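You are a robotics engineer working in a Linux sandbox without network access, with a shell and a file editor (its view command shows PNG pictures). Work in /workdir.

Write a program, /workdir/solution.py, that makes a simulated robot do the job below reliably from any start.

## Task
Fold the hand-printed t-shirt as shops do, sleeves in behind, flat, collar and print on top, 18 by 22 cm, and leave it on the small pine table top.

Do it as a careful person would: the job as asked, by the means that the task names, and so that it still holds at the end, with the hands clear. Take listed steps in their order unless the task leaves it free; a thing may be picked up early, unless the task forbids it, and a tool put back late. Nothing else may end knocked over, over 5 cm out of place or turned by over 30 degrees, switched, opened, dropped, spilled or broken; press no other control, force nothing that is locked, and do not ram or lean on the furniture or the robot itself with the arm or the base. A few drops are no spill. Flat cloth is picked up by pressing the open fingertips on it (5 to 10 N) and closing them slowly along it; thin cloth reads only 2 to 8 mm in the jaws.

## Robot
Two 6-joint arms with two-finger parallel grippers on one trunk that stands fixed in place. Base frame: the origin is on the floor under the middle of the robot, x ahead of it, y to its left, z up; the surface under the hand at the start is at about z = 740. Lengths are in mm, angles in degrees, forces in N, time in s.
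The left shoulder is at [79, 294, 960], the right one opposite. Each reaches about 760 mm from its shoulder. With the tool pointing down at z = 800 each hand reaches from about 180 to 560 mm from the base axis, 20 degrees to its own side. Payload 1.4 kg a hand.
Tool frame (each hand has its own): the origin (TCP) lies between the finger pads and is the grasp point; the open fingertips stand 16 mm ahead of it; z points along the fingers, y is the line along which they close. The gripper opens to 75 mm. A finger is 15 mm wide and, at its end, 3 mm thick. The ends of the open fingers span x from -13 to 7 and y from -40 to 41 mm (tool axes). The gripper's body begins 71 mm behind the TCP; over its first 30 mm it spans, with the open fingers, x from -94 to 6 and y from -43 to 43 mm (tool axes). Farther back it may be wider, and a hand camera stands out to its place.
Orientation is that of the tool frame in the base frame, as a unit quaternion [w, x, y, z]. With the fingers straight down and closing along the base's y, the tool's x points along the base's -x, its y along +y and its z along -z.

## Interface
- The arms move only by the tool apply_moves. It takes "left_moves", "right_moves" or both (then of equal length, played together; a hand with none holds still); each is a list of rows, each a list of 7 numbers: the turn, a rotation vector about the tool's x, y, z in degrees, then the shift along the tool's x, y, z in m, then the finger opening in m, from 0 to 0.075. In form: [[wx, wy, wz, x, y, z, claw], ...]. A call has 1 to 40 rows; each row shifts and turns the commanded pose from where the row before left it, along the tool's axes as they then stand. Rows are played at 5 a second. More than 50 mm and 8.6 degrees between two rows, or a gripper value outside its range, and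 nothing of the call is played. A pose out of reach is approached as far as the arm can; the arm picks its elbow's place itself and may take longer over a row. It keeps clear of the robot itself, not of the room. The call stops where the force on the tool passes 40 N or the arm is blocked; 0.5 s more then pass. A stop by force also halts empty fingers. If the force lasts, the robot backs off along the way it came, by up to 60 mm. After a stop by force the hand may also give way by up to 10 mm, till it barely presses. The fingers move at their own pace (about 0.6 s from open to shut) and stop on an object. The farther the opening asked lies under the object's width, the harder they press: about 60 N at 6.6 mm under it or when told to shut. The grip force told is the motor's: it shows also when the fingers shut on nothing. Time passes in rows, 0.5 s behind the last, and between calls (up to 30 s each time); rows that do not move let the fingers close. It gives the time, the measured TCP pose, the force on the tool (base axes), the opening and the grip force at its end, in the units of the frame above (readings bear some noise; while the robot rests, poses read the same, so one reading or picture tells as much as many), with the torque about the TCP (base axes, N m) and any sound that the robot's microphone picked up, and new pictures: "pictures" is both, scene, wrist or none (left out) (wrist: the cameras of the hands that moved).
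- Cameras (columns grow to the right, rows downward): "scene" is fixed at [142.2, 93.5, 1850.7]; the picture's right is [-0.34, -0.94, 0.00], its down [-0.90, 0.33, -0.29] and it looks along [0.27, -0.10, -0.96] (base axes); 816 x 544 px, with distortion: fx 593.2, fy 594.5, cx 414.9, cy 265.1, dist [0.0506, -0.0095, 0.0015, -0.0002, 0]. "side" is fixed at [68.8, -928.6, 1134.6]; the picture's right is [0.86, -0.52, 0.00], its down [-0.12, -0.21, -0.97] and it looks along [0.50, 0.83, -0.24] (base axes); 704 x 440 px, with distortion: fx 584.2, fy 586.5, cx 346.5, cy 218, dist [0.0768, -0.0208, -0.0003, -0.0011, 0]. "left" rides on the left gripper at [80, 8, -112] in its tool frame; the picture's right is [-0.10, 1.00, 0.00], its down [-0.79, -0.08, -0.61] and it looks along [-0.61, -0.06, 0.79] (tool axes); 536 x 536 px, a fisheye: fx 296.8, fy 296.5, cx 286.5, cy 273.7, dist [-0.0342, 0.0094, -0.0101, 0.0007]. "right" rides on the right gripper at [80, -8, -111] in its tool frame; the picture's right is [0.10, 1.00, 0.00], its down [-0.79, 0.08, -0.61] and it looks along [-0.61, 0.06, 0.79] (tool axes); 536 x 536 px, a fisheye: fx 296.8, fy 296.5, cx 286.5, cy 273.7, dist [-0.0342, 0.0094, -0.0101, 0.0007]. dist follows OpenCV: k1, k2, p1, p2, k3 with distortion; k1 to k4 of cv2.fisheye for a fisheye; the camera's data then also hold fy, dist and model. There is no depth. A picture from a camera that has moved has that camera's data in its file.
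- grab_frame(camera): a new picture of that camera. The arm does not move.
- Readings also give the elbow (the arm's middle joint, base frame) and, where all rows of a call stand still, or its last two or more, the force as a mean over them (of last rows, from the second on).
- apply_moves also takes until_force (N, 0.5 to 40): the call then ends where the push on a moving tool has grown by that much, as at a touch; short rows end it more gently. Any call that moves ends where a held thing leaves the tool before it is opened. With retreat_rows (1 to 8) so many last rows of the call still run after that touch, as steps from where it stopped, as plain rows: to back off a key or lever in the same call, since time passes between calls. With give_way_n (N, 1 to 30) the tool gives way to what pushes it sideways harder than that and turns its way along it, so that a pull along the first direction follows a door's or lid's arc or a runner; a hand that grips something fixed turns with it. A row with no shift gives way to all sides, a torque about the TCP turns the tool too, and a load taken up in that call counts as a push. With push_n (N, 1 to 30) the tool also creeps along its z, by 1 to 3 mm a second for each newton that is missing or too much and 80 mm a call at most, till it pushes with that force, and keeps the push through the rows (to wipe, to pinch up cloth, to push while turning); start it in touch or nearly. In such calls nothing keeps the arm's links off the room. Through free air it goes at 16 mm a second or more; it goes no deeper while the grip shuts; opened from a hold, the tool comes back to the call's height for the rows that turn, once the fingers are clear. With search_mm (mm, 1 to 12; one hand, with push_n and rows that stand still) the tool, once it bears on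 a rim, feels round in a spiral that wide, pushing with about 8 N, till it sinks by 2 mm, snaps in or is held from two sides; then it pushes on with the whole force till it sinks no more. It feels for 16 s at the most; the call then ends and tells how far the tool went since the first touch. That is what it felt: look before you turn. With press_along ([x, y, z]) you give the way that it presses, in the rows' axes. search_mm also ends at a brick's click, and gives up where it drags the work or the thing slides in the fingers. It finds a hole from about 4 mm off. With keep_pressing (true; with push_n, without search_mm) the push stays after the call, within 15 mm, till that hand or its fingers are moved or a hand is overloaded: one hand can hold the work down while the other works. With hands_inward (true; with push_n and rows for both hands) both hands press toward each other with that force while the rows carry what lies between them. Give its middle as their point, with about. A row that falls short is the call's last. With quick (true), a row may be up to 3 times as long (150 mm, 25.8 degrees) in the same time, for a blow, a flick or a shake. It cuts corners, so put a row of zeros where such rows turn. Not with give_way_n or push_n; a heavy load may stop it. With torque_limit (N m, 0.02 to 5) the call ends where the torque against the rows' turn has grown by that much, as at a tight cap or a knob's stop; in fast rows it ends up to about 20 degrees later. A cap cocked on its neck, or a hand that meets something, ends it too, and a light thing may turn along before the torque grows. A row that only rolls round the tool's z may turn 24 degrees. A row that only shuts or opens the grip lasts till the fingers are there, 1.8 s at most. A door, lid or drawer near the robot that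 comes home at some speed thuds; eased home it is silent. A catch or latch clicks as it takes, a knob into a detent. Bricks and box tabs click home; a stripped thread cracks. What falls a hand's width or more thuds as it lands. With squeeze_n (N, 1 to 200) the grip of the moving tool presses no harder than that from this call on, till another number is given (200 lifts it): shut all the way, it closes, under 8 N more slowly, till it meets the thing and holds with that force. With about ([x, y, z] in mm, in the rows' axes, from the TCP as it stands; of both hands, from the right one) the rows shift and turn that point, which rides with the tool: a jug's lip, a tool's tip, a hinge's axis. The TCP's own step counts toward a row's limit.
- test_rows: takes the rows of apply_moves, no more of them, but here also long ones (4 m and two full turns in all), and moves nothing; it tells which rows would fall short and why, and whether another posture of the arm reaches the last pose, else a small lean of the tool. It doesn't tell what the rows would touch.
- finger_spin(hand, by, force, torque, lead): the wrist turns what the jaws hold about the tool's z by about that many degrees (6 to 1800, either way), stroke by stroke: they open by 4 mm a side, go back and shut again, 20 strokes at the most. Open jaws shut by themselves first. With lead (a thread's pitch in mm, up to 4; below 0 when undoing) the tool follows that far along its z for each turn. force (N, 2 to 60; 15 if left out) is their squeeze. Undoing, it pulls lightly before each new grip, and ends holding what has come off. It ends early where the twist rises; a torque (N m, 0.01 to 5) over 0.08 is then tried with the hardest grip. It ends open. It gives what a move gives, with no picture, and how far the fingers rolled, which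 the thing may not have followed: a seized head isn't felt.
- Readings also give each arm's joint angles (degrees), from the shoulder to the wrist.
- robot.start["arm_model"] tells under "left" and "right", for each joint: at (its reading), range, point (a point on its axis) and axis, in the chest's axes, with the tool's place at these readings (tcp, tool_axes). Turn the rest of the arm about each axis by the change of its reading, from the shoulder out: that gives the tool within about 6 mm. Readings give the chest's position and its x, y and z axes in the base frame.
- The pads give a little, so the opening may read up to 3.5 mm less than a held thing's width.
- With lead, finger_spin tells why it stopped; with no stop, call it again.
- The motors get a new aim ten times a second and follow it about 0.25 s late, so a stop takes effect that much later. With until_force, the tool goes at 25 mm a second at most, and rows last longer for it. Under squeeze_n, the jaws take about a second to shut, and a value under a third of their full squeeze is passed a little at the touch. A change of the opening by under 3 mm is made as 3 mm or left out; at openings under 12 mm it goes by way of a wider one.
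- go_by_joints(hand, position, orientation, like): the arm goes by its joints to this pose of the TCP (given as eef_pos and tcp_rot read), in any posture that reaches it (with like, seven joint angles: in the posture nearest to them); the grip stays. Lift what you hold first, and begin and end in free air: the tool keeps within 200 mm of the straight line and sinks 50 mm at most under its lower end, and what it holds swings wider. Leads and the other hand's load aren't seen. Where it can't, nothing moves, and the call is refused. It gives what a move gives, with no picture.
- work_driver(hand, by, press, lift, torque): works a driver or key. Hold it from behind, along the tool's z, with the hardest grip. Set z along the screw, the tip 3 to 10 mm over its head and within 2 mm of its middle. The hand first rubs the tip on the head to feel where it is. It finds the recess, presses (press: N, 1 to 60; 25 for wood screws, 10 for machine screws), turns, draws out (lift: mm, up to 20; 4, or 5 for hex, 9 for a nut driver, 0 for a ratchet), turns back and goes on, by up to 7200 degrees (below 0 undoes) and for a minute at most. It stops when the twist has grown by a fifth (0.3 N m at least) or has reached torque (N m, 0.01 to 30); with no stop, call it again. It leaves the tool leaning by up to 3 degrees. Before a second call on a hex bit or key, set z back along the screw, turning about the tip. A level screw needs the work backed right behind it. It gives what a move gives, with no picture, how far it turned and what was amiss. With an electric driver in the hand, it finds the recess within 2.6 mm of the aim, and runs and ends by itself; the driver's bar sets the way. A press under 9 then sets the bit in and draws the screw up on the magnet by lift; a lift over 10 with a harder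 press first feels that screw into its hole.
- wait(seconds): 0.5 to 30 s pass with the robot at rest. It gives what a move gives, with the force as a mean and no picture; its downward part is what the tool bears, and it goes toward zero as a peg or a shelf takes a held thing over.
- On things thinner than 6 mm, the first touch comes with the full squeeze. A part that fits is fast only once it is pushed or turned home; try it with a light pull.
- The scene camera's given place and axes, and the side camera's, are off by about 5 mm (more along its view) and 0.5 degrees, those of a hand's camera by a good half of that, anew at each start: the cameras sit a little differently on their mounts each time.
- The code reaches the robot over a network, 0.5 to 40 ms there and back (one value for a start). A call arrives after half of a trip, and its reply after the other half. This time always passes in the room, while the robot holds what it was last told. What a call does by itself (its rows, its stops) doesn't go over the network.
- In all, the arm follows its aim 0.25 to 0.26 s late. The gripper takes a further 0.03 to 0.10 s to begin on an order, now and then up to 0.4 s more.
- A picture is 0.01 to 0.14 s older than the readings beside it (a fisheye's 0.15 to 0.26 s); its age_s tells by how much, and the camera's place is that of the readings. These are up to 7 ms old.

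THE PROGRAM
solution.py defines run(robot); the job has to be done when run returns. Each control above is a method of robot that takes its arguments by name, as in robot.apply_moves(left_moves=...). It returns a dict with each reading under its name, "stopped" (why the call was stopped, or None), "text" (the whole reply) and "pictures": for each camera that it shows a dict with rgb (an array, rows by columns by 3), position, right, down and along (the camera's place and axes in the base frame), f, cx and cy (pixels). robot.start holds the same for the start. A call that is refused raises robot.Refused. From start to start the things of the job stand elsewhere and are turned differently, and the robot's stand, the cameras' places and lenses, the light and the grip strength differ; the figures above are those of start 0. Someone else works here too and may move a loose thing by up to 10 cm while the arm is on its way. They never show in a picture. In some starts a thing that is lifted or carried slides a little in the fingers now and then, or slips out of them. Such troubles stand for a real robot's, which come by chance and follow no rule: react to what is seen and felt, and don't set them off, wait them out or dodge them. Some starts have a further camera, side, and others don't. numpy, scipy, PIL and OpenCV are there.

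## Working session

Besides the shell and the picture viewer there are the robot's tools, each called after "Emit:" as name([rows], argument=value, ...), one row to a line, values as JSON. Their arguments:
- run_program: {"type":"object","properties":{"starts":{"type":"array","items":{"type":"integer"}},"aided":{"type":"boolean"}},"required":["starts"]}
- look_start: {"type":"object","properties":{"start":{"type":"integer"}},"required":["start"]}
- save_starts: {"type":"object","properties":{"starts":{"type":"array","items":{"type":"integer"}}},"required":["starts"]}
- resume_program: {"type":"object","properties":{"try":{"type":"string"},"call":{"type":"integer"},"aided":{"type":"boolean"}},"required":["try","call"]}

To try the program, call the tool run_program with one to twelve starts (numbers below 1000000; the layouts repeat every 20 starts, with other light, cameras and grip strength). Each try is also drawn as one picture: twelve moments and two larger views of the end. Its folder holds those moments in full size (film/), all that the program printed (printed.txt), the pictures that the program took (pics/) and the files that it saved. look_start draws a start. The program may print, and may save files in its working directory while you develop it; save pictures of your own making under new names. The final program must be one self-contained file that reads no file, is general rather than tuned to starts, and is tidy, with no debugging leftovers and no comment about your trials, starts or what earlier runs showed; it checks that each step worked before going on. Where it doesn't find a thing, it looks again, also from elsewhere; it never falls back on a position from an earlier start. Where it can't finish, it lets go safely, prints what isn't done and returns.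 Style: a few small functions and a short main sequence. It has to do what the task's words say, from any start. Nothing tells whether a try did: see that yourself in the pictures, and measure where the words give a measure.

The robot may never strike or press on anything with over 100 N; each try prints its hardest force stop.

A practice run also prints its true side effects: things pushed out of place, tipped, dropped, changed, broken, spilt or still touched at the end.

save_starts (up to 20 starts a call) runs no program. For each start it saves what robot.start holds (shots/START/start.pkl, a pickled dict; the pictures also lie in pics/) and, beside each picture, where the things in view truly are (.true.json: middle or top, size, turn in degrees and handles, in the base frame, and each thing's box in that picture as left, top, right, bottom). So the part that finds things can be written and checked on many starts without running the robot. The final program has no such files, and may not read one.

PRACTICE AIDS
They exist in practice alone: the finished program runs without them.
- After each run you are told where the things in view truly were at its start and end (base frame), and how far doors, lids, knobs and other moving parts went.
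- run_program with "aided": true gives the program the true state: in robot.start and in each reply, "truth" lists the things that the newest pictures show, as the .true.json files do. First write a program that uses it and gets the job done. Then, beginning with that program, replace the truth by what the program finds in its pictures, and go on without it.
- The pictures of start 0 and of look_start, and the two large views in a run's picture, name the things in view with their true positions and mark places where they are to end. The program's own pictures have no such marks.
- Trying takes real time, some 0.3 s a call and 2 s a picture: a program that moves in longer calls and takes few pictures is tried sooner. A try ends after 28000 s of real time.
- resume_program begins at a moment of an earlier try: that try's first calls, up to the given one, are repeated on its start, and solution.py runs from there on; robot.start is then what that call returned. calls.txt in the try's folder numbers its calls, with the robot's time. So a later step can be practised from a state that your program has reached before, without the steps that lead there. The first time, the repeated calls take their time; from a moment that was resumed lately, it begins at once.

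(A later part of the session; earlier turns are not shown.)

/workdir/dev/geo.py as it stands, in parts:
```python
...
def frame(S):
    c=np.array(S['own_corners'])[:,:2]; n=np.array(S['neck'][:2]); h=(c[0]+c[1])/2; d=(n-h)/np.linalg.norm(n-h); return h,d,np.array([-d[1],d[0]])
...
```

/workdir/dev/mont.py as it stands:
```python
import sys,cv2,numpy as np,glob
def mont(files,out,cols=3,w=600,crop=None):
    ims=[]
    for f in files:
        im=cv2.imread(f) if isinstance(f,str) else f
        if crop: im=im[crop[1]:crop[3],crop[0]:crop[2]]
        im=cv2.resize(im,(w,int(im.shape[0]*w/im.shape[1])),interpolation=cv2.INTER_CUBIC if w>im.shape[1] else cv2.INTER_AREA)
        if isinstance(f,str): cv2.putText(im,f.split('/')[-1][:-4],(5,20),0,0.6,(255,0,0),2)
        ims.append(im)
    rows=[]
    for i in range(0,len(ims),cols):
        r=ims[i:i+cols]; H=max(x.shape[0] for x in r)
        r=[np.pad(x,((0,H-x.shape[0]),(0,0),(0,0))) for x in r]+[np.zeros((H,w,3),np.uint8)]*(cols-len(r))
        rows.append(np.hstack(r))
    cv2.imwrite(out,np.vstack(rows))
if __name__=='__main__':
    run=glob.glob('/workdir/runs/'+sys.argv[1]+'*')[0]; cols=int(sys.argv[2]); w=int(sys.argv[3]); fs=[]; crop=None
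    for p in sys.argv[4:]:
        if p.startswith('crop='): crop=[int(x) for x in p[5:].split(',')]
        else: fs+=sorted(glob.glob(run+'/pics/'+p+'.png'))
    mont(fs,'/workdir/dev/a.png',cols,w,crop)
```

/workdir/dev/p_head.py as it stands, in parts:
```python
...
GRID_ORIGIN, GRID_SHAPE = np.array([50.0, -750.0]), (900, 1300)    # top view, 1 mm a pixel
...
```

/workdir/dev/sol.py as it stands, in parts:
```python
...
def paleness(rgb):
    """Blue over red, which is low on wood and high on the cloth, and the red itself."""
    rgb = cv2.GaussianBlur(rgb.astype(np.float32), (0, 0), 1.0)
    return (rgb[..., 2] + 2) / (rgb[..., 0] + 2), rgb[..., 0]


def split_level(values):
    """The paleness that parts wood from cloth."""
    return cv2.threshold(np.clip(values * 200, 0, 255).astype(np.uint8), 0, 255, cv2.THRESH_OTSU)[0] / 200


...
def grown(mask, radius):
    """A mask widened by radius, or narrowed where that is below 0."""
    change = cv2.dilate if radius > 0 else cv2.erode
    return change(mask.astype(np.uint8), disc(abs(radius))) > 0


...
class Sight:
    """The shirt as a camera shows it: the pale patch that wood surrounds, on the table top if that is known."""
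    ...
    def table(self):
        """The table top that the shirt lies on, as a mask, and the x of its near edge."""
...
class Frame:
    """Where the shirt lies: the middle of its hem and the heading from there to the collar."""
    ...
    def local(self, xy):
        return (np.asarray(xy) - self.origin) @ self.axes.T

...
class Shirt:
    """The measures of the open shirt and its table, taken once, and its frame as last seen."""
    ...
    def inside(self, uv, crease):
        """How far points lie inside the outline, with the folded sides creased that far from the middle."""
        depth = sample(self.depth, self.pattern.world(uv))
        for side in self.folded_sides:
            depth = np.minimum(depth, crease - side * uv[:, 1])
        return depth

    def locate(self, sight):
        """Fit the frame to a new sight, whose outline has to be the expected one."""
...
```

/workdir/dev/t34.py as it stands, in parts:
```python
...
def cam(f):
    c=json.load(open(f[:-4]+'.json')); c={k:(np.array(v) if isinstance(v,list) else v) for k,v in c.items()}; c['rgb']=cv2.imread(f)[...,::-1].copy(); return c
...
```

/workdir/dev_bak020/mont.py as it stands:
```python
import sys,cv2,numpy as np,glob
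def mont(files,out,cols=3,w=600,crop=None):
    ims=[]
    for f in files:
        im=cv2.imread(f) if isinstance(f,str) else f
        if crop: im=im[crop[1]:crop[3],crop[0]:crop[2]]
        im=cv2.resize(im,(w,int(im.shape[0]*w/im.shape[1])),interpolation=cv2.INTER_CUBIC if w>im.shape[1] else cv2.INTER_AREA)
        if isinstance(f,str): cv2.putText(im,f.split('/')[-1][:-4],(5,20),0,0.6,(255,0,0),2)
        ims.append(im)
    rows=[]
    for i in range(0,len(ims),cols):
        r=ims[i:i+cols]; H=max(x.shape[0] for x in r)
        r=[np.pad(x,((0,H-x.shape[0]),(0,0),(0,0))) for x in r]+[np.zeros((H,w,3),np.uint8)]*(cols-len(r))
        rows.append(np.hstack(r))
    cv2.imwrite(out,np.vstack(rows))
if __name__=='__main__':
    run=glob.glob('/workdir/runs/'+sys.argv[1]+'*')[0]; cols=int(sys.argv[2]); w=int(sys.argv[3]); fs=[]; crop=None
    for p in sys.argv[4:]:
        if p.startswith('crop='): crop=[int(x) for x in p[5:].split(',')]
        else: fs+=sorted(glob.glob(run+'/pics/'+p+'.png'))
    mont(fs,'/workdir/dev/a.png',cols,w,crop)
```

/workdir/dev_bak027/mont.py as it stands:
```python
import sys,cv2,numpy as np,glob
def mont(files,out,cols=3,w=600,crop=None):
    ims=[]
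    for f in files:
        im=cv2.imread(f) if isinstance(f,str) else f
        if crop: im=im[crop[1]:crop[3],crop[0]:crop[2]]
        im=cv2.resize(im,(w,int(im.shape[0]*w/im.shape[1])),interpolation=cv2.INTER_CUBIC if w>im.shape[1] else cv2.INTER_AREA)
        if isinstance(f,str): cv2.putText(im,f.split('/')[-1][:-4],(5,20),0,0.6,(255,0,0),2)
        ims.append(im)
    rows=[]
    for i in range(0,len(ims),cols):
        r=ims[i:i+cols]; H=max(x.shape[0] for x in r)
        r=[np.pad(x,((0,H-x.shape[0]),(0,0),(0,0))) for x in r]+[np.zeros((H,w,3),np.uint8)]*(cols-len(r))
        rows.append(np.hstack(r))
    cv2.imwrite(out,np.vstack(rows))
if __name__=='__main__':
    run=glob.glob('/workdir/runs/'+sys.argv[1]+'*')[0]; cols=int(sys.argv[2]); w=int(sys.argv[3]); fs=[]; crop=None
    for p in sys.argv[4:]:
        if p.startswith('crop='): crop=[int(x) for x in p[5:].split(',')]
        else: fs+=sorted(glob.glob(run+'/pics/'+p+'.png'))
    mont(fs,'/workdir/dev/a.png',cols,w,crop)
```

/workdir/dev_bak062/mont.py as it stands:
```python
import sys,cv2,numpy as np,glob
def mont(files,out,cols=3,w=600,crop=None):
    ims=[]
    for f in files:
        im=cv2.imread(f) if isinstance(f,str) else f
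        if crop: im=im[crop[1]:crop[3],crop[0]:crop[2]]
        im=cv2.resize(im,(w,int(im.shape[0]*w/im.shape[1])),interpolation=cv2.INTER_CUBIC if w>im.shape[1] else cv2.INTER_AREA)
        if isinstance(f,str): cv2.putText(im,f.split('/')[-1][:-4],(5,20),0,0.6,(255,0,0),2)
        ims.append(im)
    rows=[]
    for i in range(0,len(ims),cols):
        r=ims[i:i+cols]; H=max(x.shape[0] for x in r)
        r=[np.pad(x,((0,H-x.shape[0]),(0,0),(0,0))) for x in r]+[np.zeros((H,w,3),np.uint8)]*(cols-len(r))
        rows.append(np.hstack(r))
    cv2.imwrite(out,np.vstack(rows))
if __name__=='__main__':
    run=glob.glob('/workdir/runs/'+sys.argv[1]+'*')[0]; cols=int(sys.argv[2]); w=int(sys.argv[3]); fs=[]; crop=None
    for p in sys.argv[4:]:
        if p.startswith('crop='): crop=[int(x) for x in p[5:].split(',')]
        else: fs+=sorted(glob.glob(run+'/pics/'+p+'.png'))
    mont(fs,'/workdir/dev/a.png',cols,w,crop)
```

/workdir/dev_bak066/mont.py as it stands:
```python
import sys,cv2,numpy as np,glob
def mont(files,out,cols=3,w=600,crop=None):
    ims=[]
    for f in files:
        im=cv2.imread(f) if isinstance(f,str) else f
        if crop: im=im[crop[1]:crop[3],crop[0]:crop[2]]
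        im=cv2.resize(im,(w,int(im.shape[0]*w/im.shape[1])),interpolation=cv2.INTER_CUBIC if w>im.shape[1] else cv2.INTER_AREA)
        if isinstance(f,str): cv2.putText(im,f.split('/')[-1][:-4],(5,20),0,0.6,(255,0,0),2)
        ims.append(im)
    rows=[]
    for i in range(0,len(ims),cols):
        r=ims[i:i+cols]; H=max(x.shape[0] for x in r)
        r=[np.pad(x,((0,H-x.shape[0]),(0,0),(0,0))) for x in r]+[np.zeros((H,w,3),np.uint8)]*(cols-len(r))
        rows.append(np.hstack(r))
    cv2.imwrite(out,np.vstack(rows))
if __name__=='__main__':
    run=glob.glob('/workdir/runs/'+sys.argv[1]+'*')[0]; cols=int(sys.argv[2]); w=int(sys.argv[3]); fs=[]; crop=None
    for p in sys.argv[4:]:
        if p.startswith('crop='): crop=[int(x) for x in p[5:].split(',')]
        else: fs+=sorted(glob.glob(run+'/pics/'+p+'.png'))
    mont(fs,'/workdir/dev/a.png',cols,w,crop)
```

Emit:
run_program(starts=[84,85,86,87,88,89,90,91,92,93,94,95])

```text
start 84: the program ran to its end; ended at 269 s after 188 calls; force stops 0; side effects: none; picture: runs/070_start84/film.png
truly, at the start (base frame, mm): small pine table top top [520.0, -89.0, 740.0], turned -90.0 degrees; hand-printed t-shirt middle [511.0, -146.0, 742.0], its own corners (two of the hem, then the upper outer ends) [[304.0, -342.0, 742.0], [259.0, -12.0, 742.0], [591.0, 119.0, 743.0], [658.0, -381.0, 742.0]], the middle of its top edge [712.0, -119.0, 742.0], 100% lying open
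truly, at the end (base frame, mm): small pine table top top [520.0, -89.0, 740.0], turned -90.0 degrees; hand-printed t-shirt middle [414.0, 2.0, 754.0], its own corners (two of the hem, then the upper outer ends) [[504.0, 68.0, 755.0], [506.0, 30.0, 753.0], [435.0, 60.0, 750.0], [434.0, -41.0, 758.0]], the middle of its top edge [501.0, 33.0, 753.0], 25% lying open; red boat layer middle [345.0, -600.0, 791.0], turned -90.0 degrees; green dune layer middle [388.0, -599.0, 791.0], turned -90.0 degrees; yellow sky layer middle [429.0, -600.0, 791.0], turned -90.0 degrees; blue wave layer middle [471.0, -600.0, 791.0], turned -90.0 degrees; layer stand middle [450.0, -600.0, 751.0], turned -90.0 degrees; white window layer middle [511.0, -599.0, 791.0], turned -90.0 degrees; purple cliff layer middle [555.0, -599.0, 791.0], turned -90.0 degrees; tunnel card plinth middle [425.0, -789.0, 750.0], turned -90.0 degrees
The folded shirt measures 184 by 215 mm.

start 85: the program ran to its end; ended at 260 s after 184 calls; force stops 0; side effects: none; picture: runs/070_start85/film.png
truly, at the start (base frame, mm): small pine table top top [470.0, -39.0, 740.0], turned -90.0 degrees; hand-printed t-shirt middle [474.0, -1.0, 742.0], its own corners (two of the hem, then the upper outer ends) [[281.0, -211.0, 742.0], [213.0, 115.0, 742.0], [534.0, 269.0, 743.0], [638.0, -224.0, 743.0]], the middle of its top edge [673.0, 41.0, 742.0], 100% lying open
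truly, at the end (base frame, mm): small pine table top top [470.0, -39.0, 740.0], turned -90.0 degrees; hand-printed t-shirt middle [431.0, -15.0, 754.0], its own corners (two of the hem, then the upper outer ends) [[519.0, 49.0, 754.0], [524.0, 14.0, 755.0], [460.0, 9.0, 749.0], [456.0, -76.0, 759.0]], the middle of its top edge [525.0, 20.0, 755.0], 25% lying open; red boat layer middle [295.0, -549.0, 791.0], turned -90.0 degrees; green dune layer middle [339.0, -549.0, 791.0], turned -90.0 degrees; yellow sky layer middle [379.0, -549.0, 791.0], turned -90.0 degrees; blue wave layer middle [421.0, -549.0, 791.0], turned -90.0 degrees; layer stand middle [400.0, -549.0, 751.0], turned -90.0 degrees; white window layer middle [461.0, -549.0, 791.0], turned -90.0 degrees; tunnel card plinth middle [375.0, -739.0, 750.0], turned -90.0 degrees; purple cliff layer middle [505.0, -549.0, 791.0], turned -90.0 degrees
The folded shirt measures 181 by 219 mm.

start 86: the program ran to its end; ended at 259 s after 188 calls; force stops 0; side effects: none; picture: runs/070_start86/film.png
truly, at the start (base frame, mm): small pine table top top [520.0, -39.0, 740.0], turned -90.0 degrees; hand-printed t-shirt middle [518.0, -67.0, 742.0], its own corners (two of the hem, then the upper outer ends) [[262.0, -192.0, 742.0], [318.0, 137.0, 742.0], [674.0, 162.0, 743.0], [588.0, -335.0, 743.0]], the middle of its top edge [718.0, -101.0, 742.0], 100% lying open
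truly, at the end (base frame, mm): small pine table top top [520.0, -39.0, 740.0], turned -90.0 degrees; hand-printed t-shirt middle [428.0, -30.0, 753.0], its own corners (two of the hem, then the upper outer ends) [[514.0, 28.0, 758.0], [523.0, -5.0, 750.0], [457.0, 13.0, 748.0], [477.0, -82.0, 755.0]], the middle of its top edge [520.0, 15.0, 749.0], 25% lying open; red boat layer middle [345.0, -549.0, 791.0], turned -90.0 degrees; green dune layer middle [389.0, -549.0, 791.0], turned -90.0 degrees; yellow sky layer middle [429.0, -549.0, 791.0], turned -90.0 degrees; blue wave layer middle [471.0, -549.0, 791.0], turned -90.0 degrees; layer stand middle [450.0, -549.0, 751.0], turned -90.0 degrees; white window layer middle [511.0, -549.0, 791.0], turned -90.0 degrees; tunnel card plinth middle [425.0, -739.0, 750.0], turned -90.0 degrees; purple cliff layer middle [555.0, -549.0, 791.0], turned -90.0 degrees
The folded shirt measures 177 by 222 mm.

start 87: the program ran to its end; ended at 269 s after 189 calls; force stops 0; side effects: none; picture: runs/070_start87/film.png
truly, at the start (base frame, mm): small pine table top top [470.0, -139.0, 740.0], turned -90.0 degrees; hand-printed t-shirt middle [484.0, -85.0, 742.0], its own corners (two of the hem, then the upper outer ends) [[259.0, -259.0, 742.0], [247.0, 73.0, 742.0], [590.0, 171.0, 743.0], [608.0, -333.0, 743.0]], the middle of its top edge [687.0, -78.0, 742.0], 100% lying open
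truly, at the end (base frame, mm): small pine table top top [470.0, -139.0, 740.0], turned -90.0 degrees; hand-printed t-shirt middle [441.0, 20.0, 753.0], its own corners (two of the hem, then the upper outer ends) [[535.0, 78.0, 755.0], [539.0, 26.0, 752.0], [462.0, 85.0, 752.0], [467.0, -47.0, 757.0]], the middle of its top edge [546.0, 50.0, 745.0], 26% lying open; red boat layer middle [295.0, -650.0, 791.0], turned -90.0 degrees; green dune layer middle [338.0, -649.0, 791.0], turned -90.0 degrees; yellow sky layer middle [379.0, -650.0, 791.0], turned -90.0 degrees; blue wave layer middle [421.0, -650.0, 791.0], turned -90.0 degrees; layer stand middle [400.0, -650.0, 751.0], turned -90.0 degrees; white window layer middle [461.0, -649.0, 791.0], turned -90.0 degrees; purple cliff layer middle [505.0, -649.0, 791.0], turned -90.0 degrees; tunnel card plinth middle [375.0, -839.0, 750.0], turned -90.0 degrees
The folded shirt measures 178 by 224 mm.

start 88: the program ran to its end; ended at 259 s after 189 calls; force stops 0; side effects: none; picture: runs/070_start88/film.png
truly, at the start (base frame, mm): small pine table top top [570.0, -139.0, 740.0], turned -90.0 degrees; hand-printed t-shirt middle [557.0, -195.0, 742.0], its own corners (two of the hem, then the upper outer ends) [[336.0, -375.0, 742.0], [316.0, -43.0, 742.0], [656.0, 64.0, 743.0], [687.0, -439.0, 743.0]], the middle of its top edge [760.0, -182.0, 742.0], 100% lying open
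truly, at the end (base frame, mm): small pine table top top [570.0, -139.0, 740.0], turned -90.0 degrees; hand-printed t-shirt middle [437.0, -36.0, 753.0], its own corners (two of the hem, then the upper outer ends) [[516.0, 30.0, 752.0], [526.0, -1.0, 752.0], [445.0, 28.0, 758.0], [481.0, -82.0, 754.0]], the middle of its top edge [523.0, 16.0, 751.0], 26% lying open; red boat layer middle [395.0, -650.0, 791.0], turned -90.0 degrees; green dune layer middle [438.0, -649.0, 791.0], turned -90.0 degrees; yellow sky layer middle [479.0, -650.0, 791.0], turned -90.0 degrees; blue wave layer middle [521.0, -650.0, 791.0], turned -90.0 degrees; layer stand middle [500.0, -650.0, 751.0], turned -90.0 degrees; white window layer middle [561.0, -649.0, 791.0], turned -90.0 degrees
The folded shirt measures 182 by 216 mm.

start 89: the program ran to its end; ended at 270 s after 188 calls; force stops 0; side effects: none; picture: runs/070_start89/film.png
truly, at the start (base frame, mm): small pine table top top [420.0, -39.0, 740.0], turned -90.0 degrees; hand-printed t-shirt middle [437.0, -2.0, 742.0], its own corners (two of the hem, then the upper outer ends) [[195.0, -152.0, 742.0], [218.0, 180.0, 742.0], [569.0, 242.0, 743.0], [534.0, -262.0, 743.0]], the middle of its top edge [639.0, -16.0, 742.0], 100% lying open
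truly, at the end (base frame, mm): small pine table top top [420.0, -39.0, 740.0], turned -90.0 degrees; hand-printed t-shirt middle [437.0, 23.0, 754.0], its own corners (two of the hem, then the upper outer ends) [[521.0, 95.0, 750.0], [529.0, 55.0, 753.0], [464.0, -43.0, 758.0], [468.0, -18.0, 767.0]], the middle of its top edge [523.0, 70.0, 753.0], 25% lying open; red boat layer middle [245.0, -549.0, 791.0], turned -90.0 degrees; green dune layer middle [289.0, -549.0, 791.0], turned -90.0 degrees; yellow sky layer middle [329.0, -549.0, 791.0], turned -90.0 degrees; blue wave layer middle [371.0, -549.0, 791.0], turned -90.0 degrees; layer stand middle [350.0, -549.0, 751.0], turned -90.0 degrees; white window layer middle [411.0, -549.0, 791.0], turned -90.0 degrees; purple cliff layer middle [455.0, -549.0, 791.0], turned -90.0 degrees; tunnel card plinth middle [325.0, -739.0, 750.0], turned -90.0 degrees
The folded shirt measures 180 by 218 mm.

start 90: the program ran to its end; ended at 266 s after 190 calls; force stops 0; side effects: none; picture: runs/070_start90/film.png
truly, at the start (base frame, mm): small pine table top top [470.0, -89.0, 740.0], turned -90.0 degrees; hand-printed t-shirt middle [493.0, -71.0, 742.0], its own corners (two of the hem, then the upper outer ends) [[270.0, -248.0, 742.0], [254.0, 85.0, 742.0], [596.0, 187.0, 743.0], [620.0, -317.0, 743.0]], the middle of its top edge [696.0, -61.0, 742.0], 100% lying open
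truly, at the end (base frame, mm): small pine table top top [470.0, -89.0, 740.0], turned -90.0 degrees; hand-printed t-shirt middle [427.0, -9.0, 753.0], its own corners (two of the hem, then the upper outer ends) [[517.0, 65.0, 758.0], [527.0, 19.0, 750.0], [465.0, 23.0, 745.0], [446.0, -61.0, 753.0]], the middle of its top edge [512.0, 35.0, 746.0], 26% lying open; red boat layer middle [295.0, -600.0, 791.0], turned -90.0 degrees; green dune layer middle [338.0, -599.0, 791.0], turned -90.0 degrees; yellow sky layer middle [379.0, -600.0, 791.0], turned -90.0 degrees; blue wave layer middle [421.0, -600.0, 791.0], turned -90.0 degrees; layer stand middle [400.0, -600.0, 751.0], turned -90.0 degrees; white window layer middle [461.0, -599.0, 791.0], turned -90.0 degrees; purple cliff layer middle [505.0, -599.0, 791.0], turned -90.0 degrees; tunnel card plinth middle [375.0, -789.0, 750.0], turned -90.0 degrees
The folded shirt measures 182 by 217 mm.

start 91: the program ran to its end; ended at 285 s after 208 calls; force stops 0; side effects: none; picture: runs/070_start91/film.png
truly, at the start (base frame, mm): small pine table top top [470.0, -139.0, 740.0], turned -90.0 degrees; hand-printed t-shirt middle [489.0, -100.0, 742.0], its own corners (two of the hem, then the upper outer ends) [[240.0, -239.0, 742.0], [278.0, 92.0, 742.0], [632.0, 138.0, 743.0], [575.0, -363.0, 743.0]], the middle of its top edge [691.0, -123.0, 742.0], 100% lying open
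truly, at the end (base frame, mm): small pine table top top [470.0, -139.0, 740.0], turned -90.0 degrees; hand-printed t-shirt middle [436.0, -10.0, 753.0], its own corners (two of the hem, then the upper outer ends) [[533.0, 51.0, 756.0], [544.0, 7.0, 754.0], [466.0, -15.0, 757.0], [453.0, -66.0, 760.0]], the middle of its top edge [534.0, 7.0, 762.0], 26% lying open; red boat layer middle [295.0, -650.0, 791.0], turned -90.0 degrees; green dune layer middle [338.0, -649.0, 791.0], turned -90.0 degrees; yellow sky layer middle [379.0, -650.0, 791.0], turned -90.0 degrees; blue wave layer middle [421.0, -650.0, 791.0], turned -90.0 degrees; layer stand middle [400.0, -650.0, 751.0], turned -90.0 degrees; white window layer middle [461.0, -649.0, 791.0], turned -90.0 degrees; purple cliff layer middle [505.0, -649.0, 791.0], turned -90.0 degrees; tunnel card plinth middle [375.0, -839.0, 750.0], turned -90.0 degrees
Trying again: a hand did not catch the cloth.
The folded shirt measures 182 by 214 mm.

start 92: the program ran to its end; ended at 261 s after 185 calls; force stops 0; side effects: none; picture: runs/070_start92/film.png
truly, at the start (base frame, mm): small pine table top top [520.0, -89.0, 740.0], turned -90.0 degrees; hand-printed t-shirt middle [514.0, -75.0, 742.0], its own corners (two of the hem, then the upper outer ends) [[259.0, -203.0, 742.0], [311.0, 126.0, 742.0], [667.0, 157.0, 743.0], [588.0, -342.0, 743.0]], the middle of its top edge [714.0, -106.0, 742.0], 100% lying open
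truly, at the end (base frame, mm): small pine table top top [520.0, -89.0, 740.0], turned -90.0 degrees; hand-printed t-shirt middle [441.0, -23.0, 753.0], its own corners (two of the hem, then the upper outer ends) [[525.0, 38.0, 753.0], [534.0, -1.0, 750.0], [443.0, 34.0, 756.0], [466.0, -78.0, 759.0]], the middle of its top edge [533.0, 27.0, 753.0], 26% lying open; red boat layer middle [345.0, -599.0, 791.0], turned -90.0 degrees; green dune layer middle [389.0, -599.0, 791.0], turned -90.0 degrees; yellow sky layer middle [429.0, -599.0, 791.0], turned -90.0 degrees; blue wave layer middle [471.0, -599.0, 791.0], turned -90.0 degrees; layer stand middle [450.0, -599.0, 751.0], turned -90.0 degrees; white window layer middle [511.0, -599.0, 791.0], turned -90.0 degrees; purple cliff layer middle [555.0, -599.0, 791.0], turned -90.0 degrees
The folded shirt measures 182 by 218 mm.

start 93: the program ran to its end; ended at 268 s after 195 calls; force stops 0; side effects: none; picture: runs/070_start93/film.png
truly, at the start (base frame, mm): small pine table top top [470.0, -89.0, 740.0], turned -90.0 degrees; hand-printed t-shirt middle [496.0, -114.0, 742.0], its own corners (two of the hem, then the upper outer ends) [[301.0, -322.0, 742.0], [237.0, 5.0, 742.0], [560.0, 156.0, 743.0], [658.0, -339.0, 743.0]], the middle of its top edge [695.0, -74.0, 742.0], 100% lying open
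truly, at the end (base frame, mm): small pine table top top [470.0, -89.0, 740.0], turned -90.0 degrees; hand-printed t-shirt middle [413.0, 57.0, 753.0], its own corners (two of the hem, then the upper outer ends) [[510.0, 107.0, 751.0], [510.0, 55.0, 754.0], [434.0, 93.0, 760.0], [433.0, -5.0, 754.0]], the middle of its top edge [515.0, 65.0, 753.0], 25% lying open; red boat layer middle [295.0, -599.0, 791.0], turned -90.0 degrees; green dune layer middle [339.0, -599.0, 791.0], turned -90.0 degrees; yellow sky layer middle [379.0, -599.0, 791.0], turned -90.0 degrees; blue wave layer middle [421.0, -599.0, 791.0], turned -90.0 degrees; layer stand middle [400.0, -599.0, 751.0], turned -90.0 degrees; white window layer middle [461.0, -599.0, 791.0], turned -90.0 degrees; purple cliff layer middle [505.0, -599.0, 791.0], turned -90.0 degrees; tunnel card plinth middle [375.0, -789.0, 750.0], turned -90.0 degrees
In the scene camera's picture, the shirt does not lie flat in the shape it should have.
In the scene camera's picture, the shirt does not lie flat in the shape it should have.
The folded shirt measures 178 by 220 mm.

start 94: the program ran to its end; ended at 264 s after 187 calls; force stops 0; side effects: none; picture: runs/070_start94/film.png
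truly, at the start (base frame, mm): small pine table top top [470.0, -39.0, 740.0], turned -90.0 degrees; hand-printed t-shirt middle [475.0, -9.0, 742.0], its own corners (two of the hem, then the upper outer ends) [[295.0, -231.0, 742.0], [208.0, 91.0, 742.0], [519.0, 264.0, 743.0], [652.0, -223.0, 743.0]], the middle of its top edge [671.0, 44.0, 742.0], 100% lying open
truly, at the end (base frame, mm): small pine table top top [470.0, -39.0, 740.0], turned -90.0 degrees; hand-printed t-shirt middle [443.0, -15.0, 752.0], its own corners (two of the hem, then the upper outer ends) [[519.0, 63.0, 755.0], [533.0, 22.0, 752.0], [454.0, 29.0, 750.0], [478.0, -56.0, 754.0]], the middle of its top edge [520.0, 17.0, 749.0], 26% lying open; red boat layer middle [295.0, -549.0, 791.0], turned -90.0 degrees; green dune layer middle [339.0, -549.0, 791.0], turned -90.0 degrees; yellow sky layer middle [379.0, -549.0, 791.0], turned -90.0 degrees; blue wave layer middle [421.0, -549.0, 791.0], turned -90.0 degrees; layer stand middle [400.0, -549.0, 751.0], turned -90.0 degrees; white window layer middle [461.0, -549.0, 791.0], turned -90.0 degrees; purple cliff layer middle [505.0, -549.0, 791.0], turned -90.0 degrees; tunnel card plinth middle [375.0, -739.0, 750.0], turned -90.0 degrees
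The folded shirt measures 180 by 218 mm.

start 95: the program ran to its end; ended at 264 s after 186 calls; force stops 0; side effects: none; picture: runs/070_start95/film.png
truly, at the start (base frame, mm): small pine table top top [470.0, 11.0, 740.0], turned -90.0 degrees; hand-printed t-shirt middle [478.0, 11.0, 742.0], its own corners (two of the hem, then the upper outer ends) [[304.0, -215.0, 742.0], [208.0, 104.0, 742.0], [516.0, 285.0, 743.0], [660.0, -198.0, 743.0]], the middle of its top edge [672.0, 69.0, 742.0], 100% lying open
truly, at the end (base frame, mm): small pine table top top [470.0, 11.0, 740.0], turned -90.0 degrees; hand-printed t-shirt middle [446.0, -36.0, 753.0], its own corners (two of the hem, then the upper outer ends) [[531.0, 29.0, 756.0], [543.0, -15.0, 755.0], [471.0, 12.0, 756.0], [469.0, -83.0, 758.0]], the middle of its top edge [539.0, 3.0, 747.0], 26% lying open; red boat layer middle [295.0, -500.0, 791.0], turned -90.0 degrees; green dune layer middle [338.0, -499.0, 791.0], turned -90.0 degrees; yellow sky layer middle [379.0, -500.0, 791.0], turned -90.0 degrees; blue wave layer middle [421.0, -500.0, 791.0], turned -90.0 degrees; layer stand middle [400.0, -500.0, 751.0], turned -90.0 degrees; white window layer middle [461.0, -499.0, 791.0], turned -90.0 degrees; tunnel card plinth middle [375.0, -689.0, 750.0], turned -90.0 degrees; purple cliff layer middle [505.0, -499.0, 791.0], turned -90.0 degrees
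The folded shirt measures 193 by 221 mm.
```

```bash
cd /workdir; python3 dev/t8.py 070; echo; ls runs/070_start93/pics | grep png | tr '\n' ' '
```

```text
070_start84 184 x 215 p128; 070_start85 181 x 219 p127; 070_start86 177 x 222 p136; 070_start87 178 x 224 p135; 070_start88 182 x 216 p138; 070_start89 180 x 218 p130; 070_start90 182 x 217 p126; 070_start91 182 x 214 p127; 070_start92 182 x 218 p142; 070_start93 178 x 220 p133; 070_start94 180 x 218 p137; 070_start95 193 x 221 p134; 
000_left.png 000_right.png 000_scene.png 000_side.png 004_scene.png 006_left.png 006_right.png 008_scene.png 024_scene.png 026_left.png 026_right.png 028_scene.png 032_left.png 032_right.png 062_scene.png 064_left.png 064_right.png 066_scene.png 082_scene.png 084_left.png 084_right.png 086_scene.png 090_left.png 090_right.png 120_scene.png 124_scene.png 129_left.png 132_left.png 132_right.png 133_scene.png 151_scene.png 174_scene.png 176_left.png 176_right.png 177_scene.png 182_left.png 182_right.png 186_scene.png 195_scene.png 208_scene.png 225_scene.png 
```

View /workdir/dev/a.png

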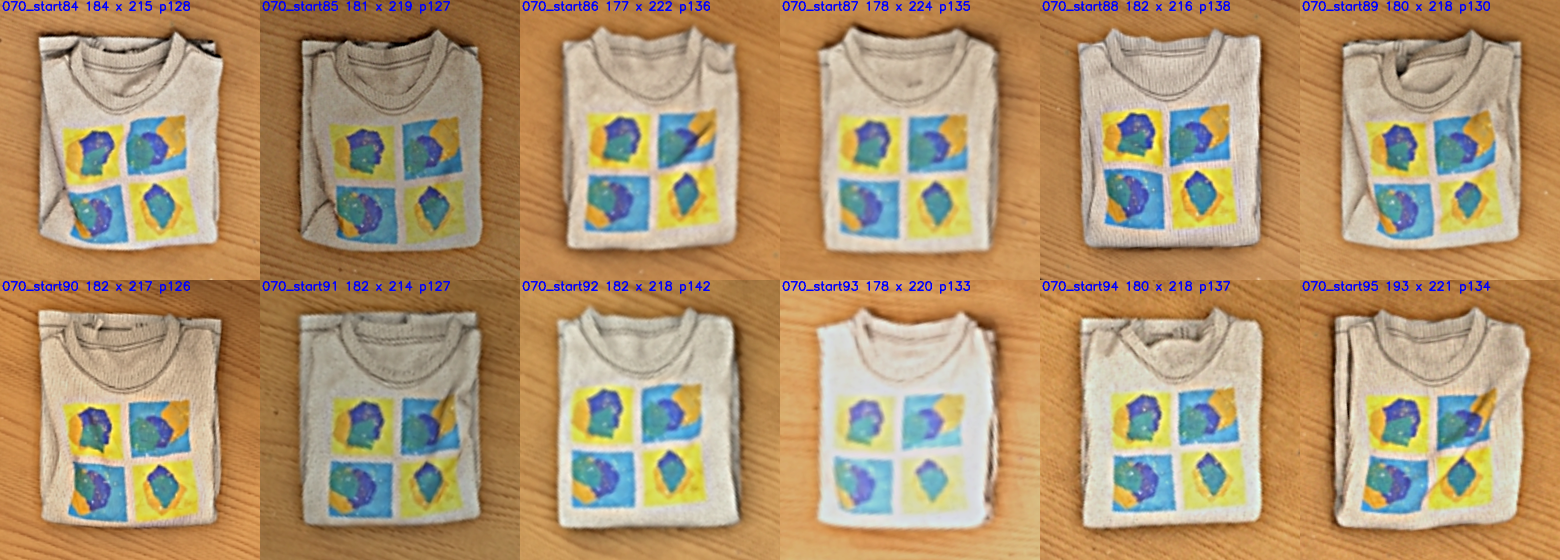

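```bash
cd /workdir; cat > dev/t38.py <<'EOF'
import sys; sys.path.insert(0,'/workdir/dev')
from t34 import *
d='/workdir/runs/070_start93/pics/'
sh=Shirt(Sight(cam(d+'004_scene.png'),743)); ims=[]
for n in ('082_scene','120_scene','129_left','151_scene'):
    c=cam(d+n+'.png'); s=Sight(c,743,sh.table)
    t=s.rgb[...,::-1].copy(); o=(s.outline-GRID_ORIGIN).astype(int); t[o[:,0],o[:,1]]=(0,0,255)
    ims.append(t[100:750,300:1000][::-1,::-1].copy())
    sh.folded_sides=[-1] if n[:3]=='082' else [-1,1]; sh.crease=None; sh.frame=Frame((320,100),-91 if n[:3]!='151' else -165)
    def misses(x): return sh.inside(Frame(x[:2],x[2]).local(s.outline[::3]),x[3])
    try: sh.locate(s); print(n,'ok',np.percentile(abs(misses([*sh.frame.origin,sh.frame.heading,sh.crease])),95),sh.crease)
    except Trouble as e: print(n,e)
ims.append(cv2.imread(d+'120_scene.png'))
mont(ims,'/workdir/dev/a.png',3,560)
EOF
python3 dev/t38.py
```

```text
082_scene ok 3.2227797455650653 88.54089583581408
120_scene the shirt does not lie flat in the shape it should have
129_left ok 10.435146881768897 91.12977396458966
151_scene ok 9.45870028781147 87.10276220821186
```

View /workdir/dev/a.png

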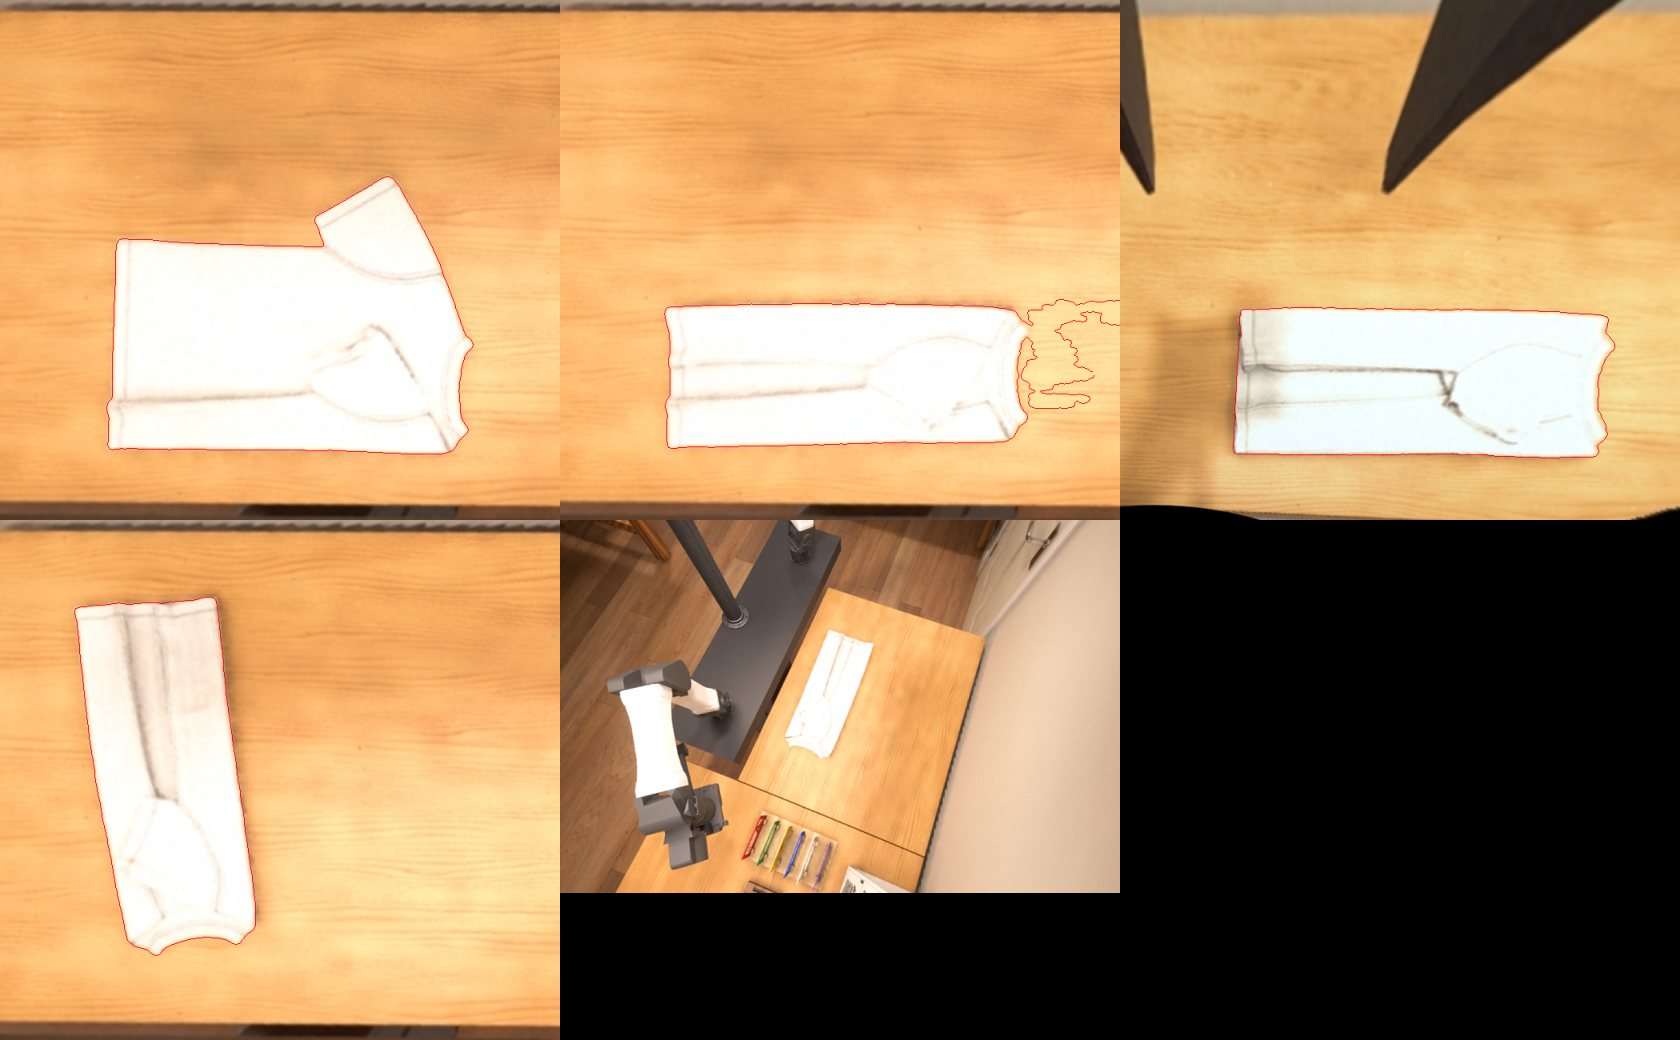

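```bash
cd /workdir; cat > dev/t39.py <<'EOF'
import sys; sys.path.insert(0,'/workdir/dev')
from t34 import *
from multiprocessing import Pool
def one(f):
    try: s=Sight(cam(f),743)
    except Trouble: return None
    pale,red=paleness(s.rgb); table=s.table()[0]
    near=grown(s.mask,40)&table&s.rgb.any(axis=2)&(red>0.5*np.median(red[s.mask]))
    l2=split_level(pale[near])
    wood=pale[grown(s.mask,120)&~grown(s.mask,8)&table&(red>0.5*np.median(red[s.mask]))]; cl=pale[grown(s.mask,-5)]
    return f[-38:],s.level,l2,np.median(wood),np.percentile(wood,99),np.percentile(cl,1),np.median(cl),np.median(red[s.mask])
fs=[sorted(glob.glob(d+'/pics/*_scene.png'))[1] for r in ('063','064','067','068','070') for d in sorted(glob.glob(f'/workdir/runs/{r}_*'))]
fs+=sorted(glob.glob('/workdir/shots/*/pics/*_scene.png'))
with Pool(4) as p: R=[r for r in p.map(one,fs) if r]
print(len(R),len(fs))
f=lambda r:'%s level %.2f local %.2f wood %.2f p99 %.2f cloth p1 %.2f med %.2f red %.0f'%r
for r in sorted(R,key=lambda r:r[1]-r[4])[:10]: print(f(r))
print()
for r in sorted(R,key=lambda r:r[5]-r[1])[:10]: print(f(r))
A=np.array([r[1:] for r in R]); print('global margins',np.percentile(A[:,0]-A[:,3],[0,5,50]),np.percentile(A[:,4]-A[:,0],[0,5,50]))
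print('local margins',np.percentile(A[:,1]-A[:,3],[0,5,50]),np.percentile(A[:,4]-A[:,1],[0,5,50]), 'diff',np.percentile(A[:,1]-A[:,0],[0,5,50,95,100]))
EOF
python3 dev/t39.py
```

```text
142 154
/workdir/shots/13/pics/000_scene.png level 0.53 local 0.55 wood 0.35 p99 0.99 cloth p1 0.71 med 0.73 red 223
/workdir/shots/1032/pics/000_scene.png level 0.61 local 0.61 wood 0.39 p99 1.07 cloth p1 0.82 med 0.84 red 192
/workdir/shots/0/pics/000_scene.png level 0.57 local 0.60 wood 0.36 p99 1.00 cloth p1 0.77 med 0.83 red 232
/workdir/shots/1199/pics/000_scene.png level 0.64 local 0.62 wood 0.41 p99 1.06 cloth p1 0.65 med 0.86 red 178
/workdir/shots/1003/pics/000_scene.png level 0.57 local 0.59 wood 0.38 p99 1.00 cloth p1 0.78 med 0.80 red 219
/workdir/shots/1179/pics/000_scene.png level 0.57 local 0.59 wood 0.40 p99 0.99 cloth p1 0.77 med 0.79 red 213
/workdir/shots/1119/pics/000_scene.png level 0.58 local 0.61 wood 0.40 p99 1.00 cloth p1 0.79 med 0.81 red 222
/workdir/shots/1071/pics/000_scene.png level 0.56 local 0.58 wood 0.38 p99 0.97 cloth p1 0.76 med 0.79 red 225
/workdir/shots/1055/pics/000_scene.png level 0.58 local 0.59 wood 0.38 p99 0.98 cloth p1 0.77 med 0.80 red 216
/workdir/shots/1063/pics/000_scene.png level 0.59 local 0.62 wood 0.40 p99 0.99 cloth p1 0.79 med 0.85 red 242

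/workdir/shots/1007/pics/000_scene.png level 0.57 local 0.55 wood 0.37 p99 0.89 cloth p1 0.58 med 0.76 red 173
/workdir/shots/11/pics/000_scene.png level 0.62 local 0.53 wood 0.39 p99 1.00 cloth p1 0.63 med 0.69 red 211
/workdir/shots/1099/pics/000_scene.png level 0.60 local 0.53 wood 0.38 p99 0.86 cloth p1 0.61 med 0.69 red 197
/workdir/shots/1021/pics/000_scene.png level 0.58 local 0.53 wood 0.37 p99 0.58 cloth p1 0.60 med 0.68 red 189
/workdir/shots/1033/pics/000_scene.png level 0.59 local 0.53 wood 0.37 p99 0.81 cloth p1 0.61 med 0.69 red 169
/workdir/shots/5/pics/000_scene.png level 0.59 local 0.53 wood 0.37 p99 0.81 cloth p1 0.60 med 0.69 red 182
/workdir/shots/1041/pics/000_scene.png level 0.56 local 0.51 wood 0.36 p99 0.56 cloth p1 0.58 med 0.65 red 191
/workdir/shots/1199/pics/000_scene.png level 0.64 local 0.62 wood 0.41 p99 1.06 cloth p1 0.65 med 0.86 red 178
/workdir/shots/1030/pics/000_scene.png level 0.53 local 0.51 wood 0.34 p99 0.78 cloth p1 0.54 med 0.63 red 176
/workdir/shots/1025/pics/000_scene.png level 0.55 local 0.48 wood 0.34 p99 0.75 cloth p1 0.56 med 0.64 red 193
global margins [-0.46352711 -0.41113007 -0.23566269] [0.00478714 0.01359542 0.19442434]
local margins [-0.47087726 -0.38935188 -0.21252381] [0.02855647 0.05910003 0.16522297] diff [-0.09    -0.05825  0.025    0.055    0.07   ]
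```

```bash
cd /workdir; python3 dev/t34.py 070_84 070_85 070_89 070_87; python3 dev/t36.py 070 2>&1 | tail -14
```

```text
/070_84 strip [175, 178, 172, 174] low -164 bend  12 hem -166 | final 184 x 215 turn   6 blue v   1 u 138 edges ((-97, 86), (-88, 94), (-83, 98))
/070_85 strip [176, 177, 174, 164] low -166 bend   3 hem -166 | final 181 x 219 turn   5 blue v  13 u 131 edges ((-89, 92), (-84, 98), (-77, 103))
/070_86 strip [175, 176, 168, 167] low -163 bend  -9 hem -162 | final 177 x 222 turn   5 blue v   6 u 122 edges ((-86, 93), (-79, 99), (-68, 101))
/070_87 strip [178, 178, 163, 169] low -169 bend  14 hem -169 | final 178 x 224 turn   3 blue v  -5 u 122 edges ((-88, 91), (-82, 95), (-75, 93))
/070_88 strip [174, 179, 172, 181] low -158 bend  15 hem -160 | final 182 x 216 turn   8 blue v   6 u 115 edges ((-90, 96), (-78, 108), (-67, 112))
/070_89 strip [176, 180, 173, 173] low -165 bend  13 hem -168 | final 180 x 218 turn  11 blue v   7 u 121 edges ((-103, 84), (-88, 100), (-74, 86))
/070_90 strip [180, 178, 172, 178] low -163 bend  15 hem -165 | final 182 x 217 turn   7 blue v   6 u 128 edges ((-93, 90), (-82, 104), (-72, 106))
/070_91 strip [177, 181, 175, 170] low -166 bend   1 hem -164 | final 182 x 214 turn  -1 blue v   3 u 139 edges ((-86, 96), (-86, 94), (-85, 94))
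/070_92 strip [175, 181, 168, 178] low -165 bend  13 hem -166 | final 182 x 218 turn   9 blue v  -5 u 114 edges ((-93, 94), (-80, 109), (-69, 113))
/070_93 strip [178, 180, 158, 178] low -172 bend  13 hem -176 | final 178 x 220 turn   4 blue v -10 u 125 edges ((-88, 89), (-82, 95), (-79, 93))
/070_94 strip [176, 180, 177, 173] low -160 bend   8 hem -159 | final 180 x 218 turn   7 blue v  13 u 116 edges ((-91, 94), (-80, 103), (-69, 108))
/070_95 strip [178, 182, 177, 180] low -166 bend  13 hem -167 | final 193 x 221 turn   8 blue v   8 u 119 edges ((-97, 96), (-87, 104), (-74, 103))
```

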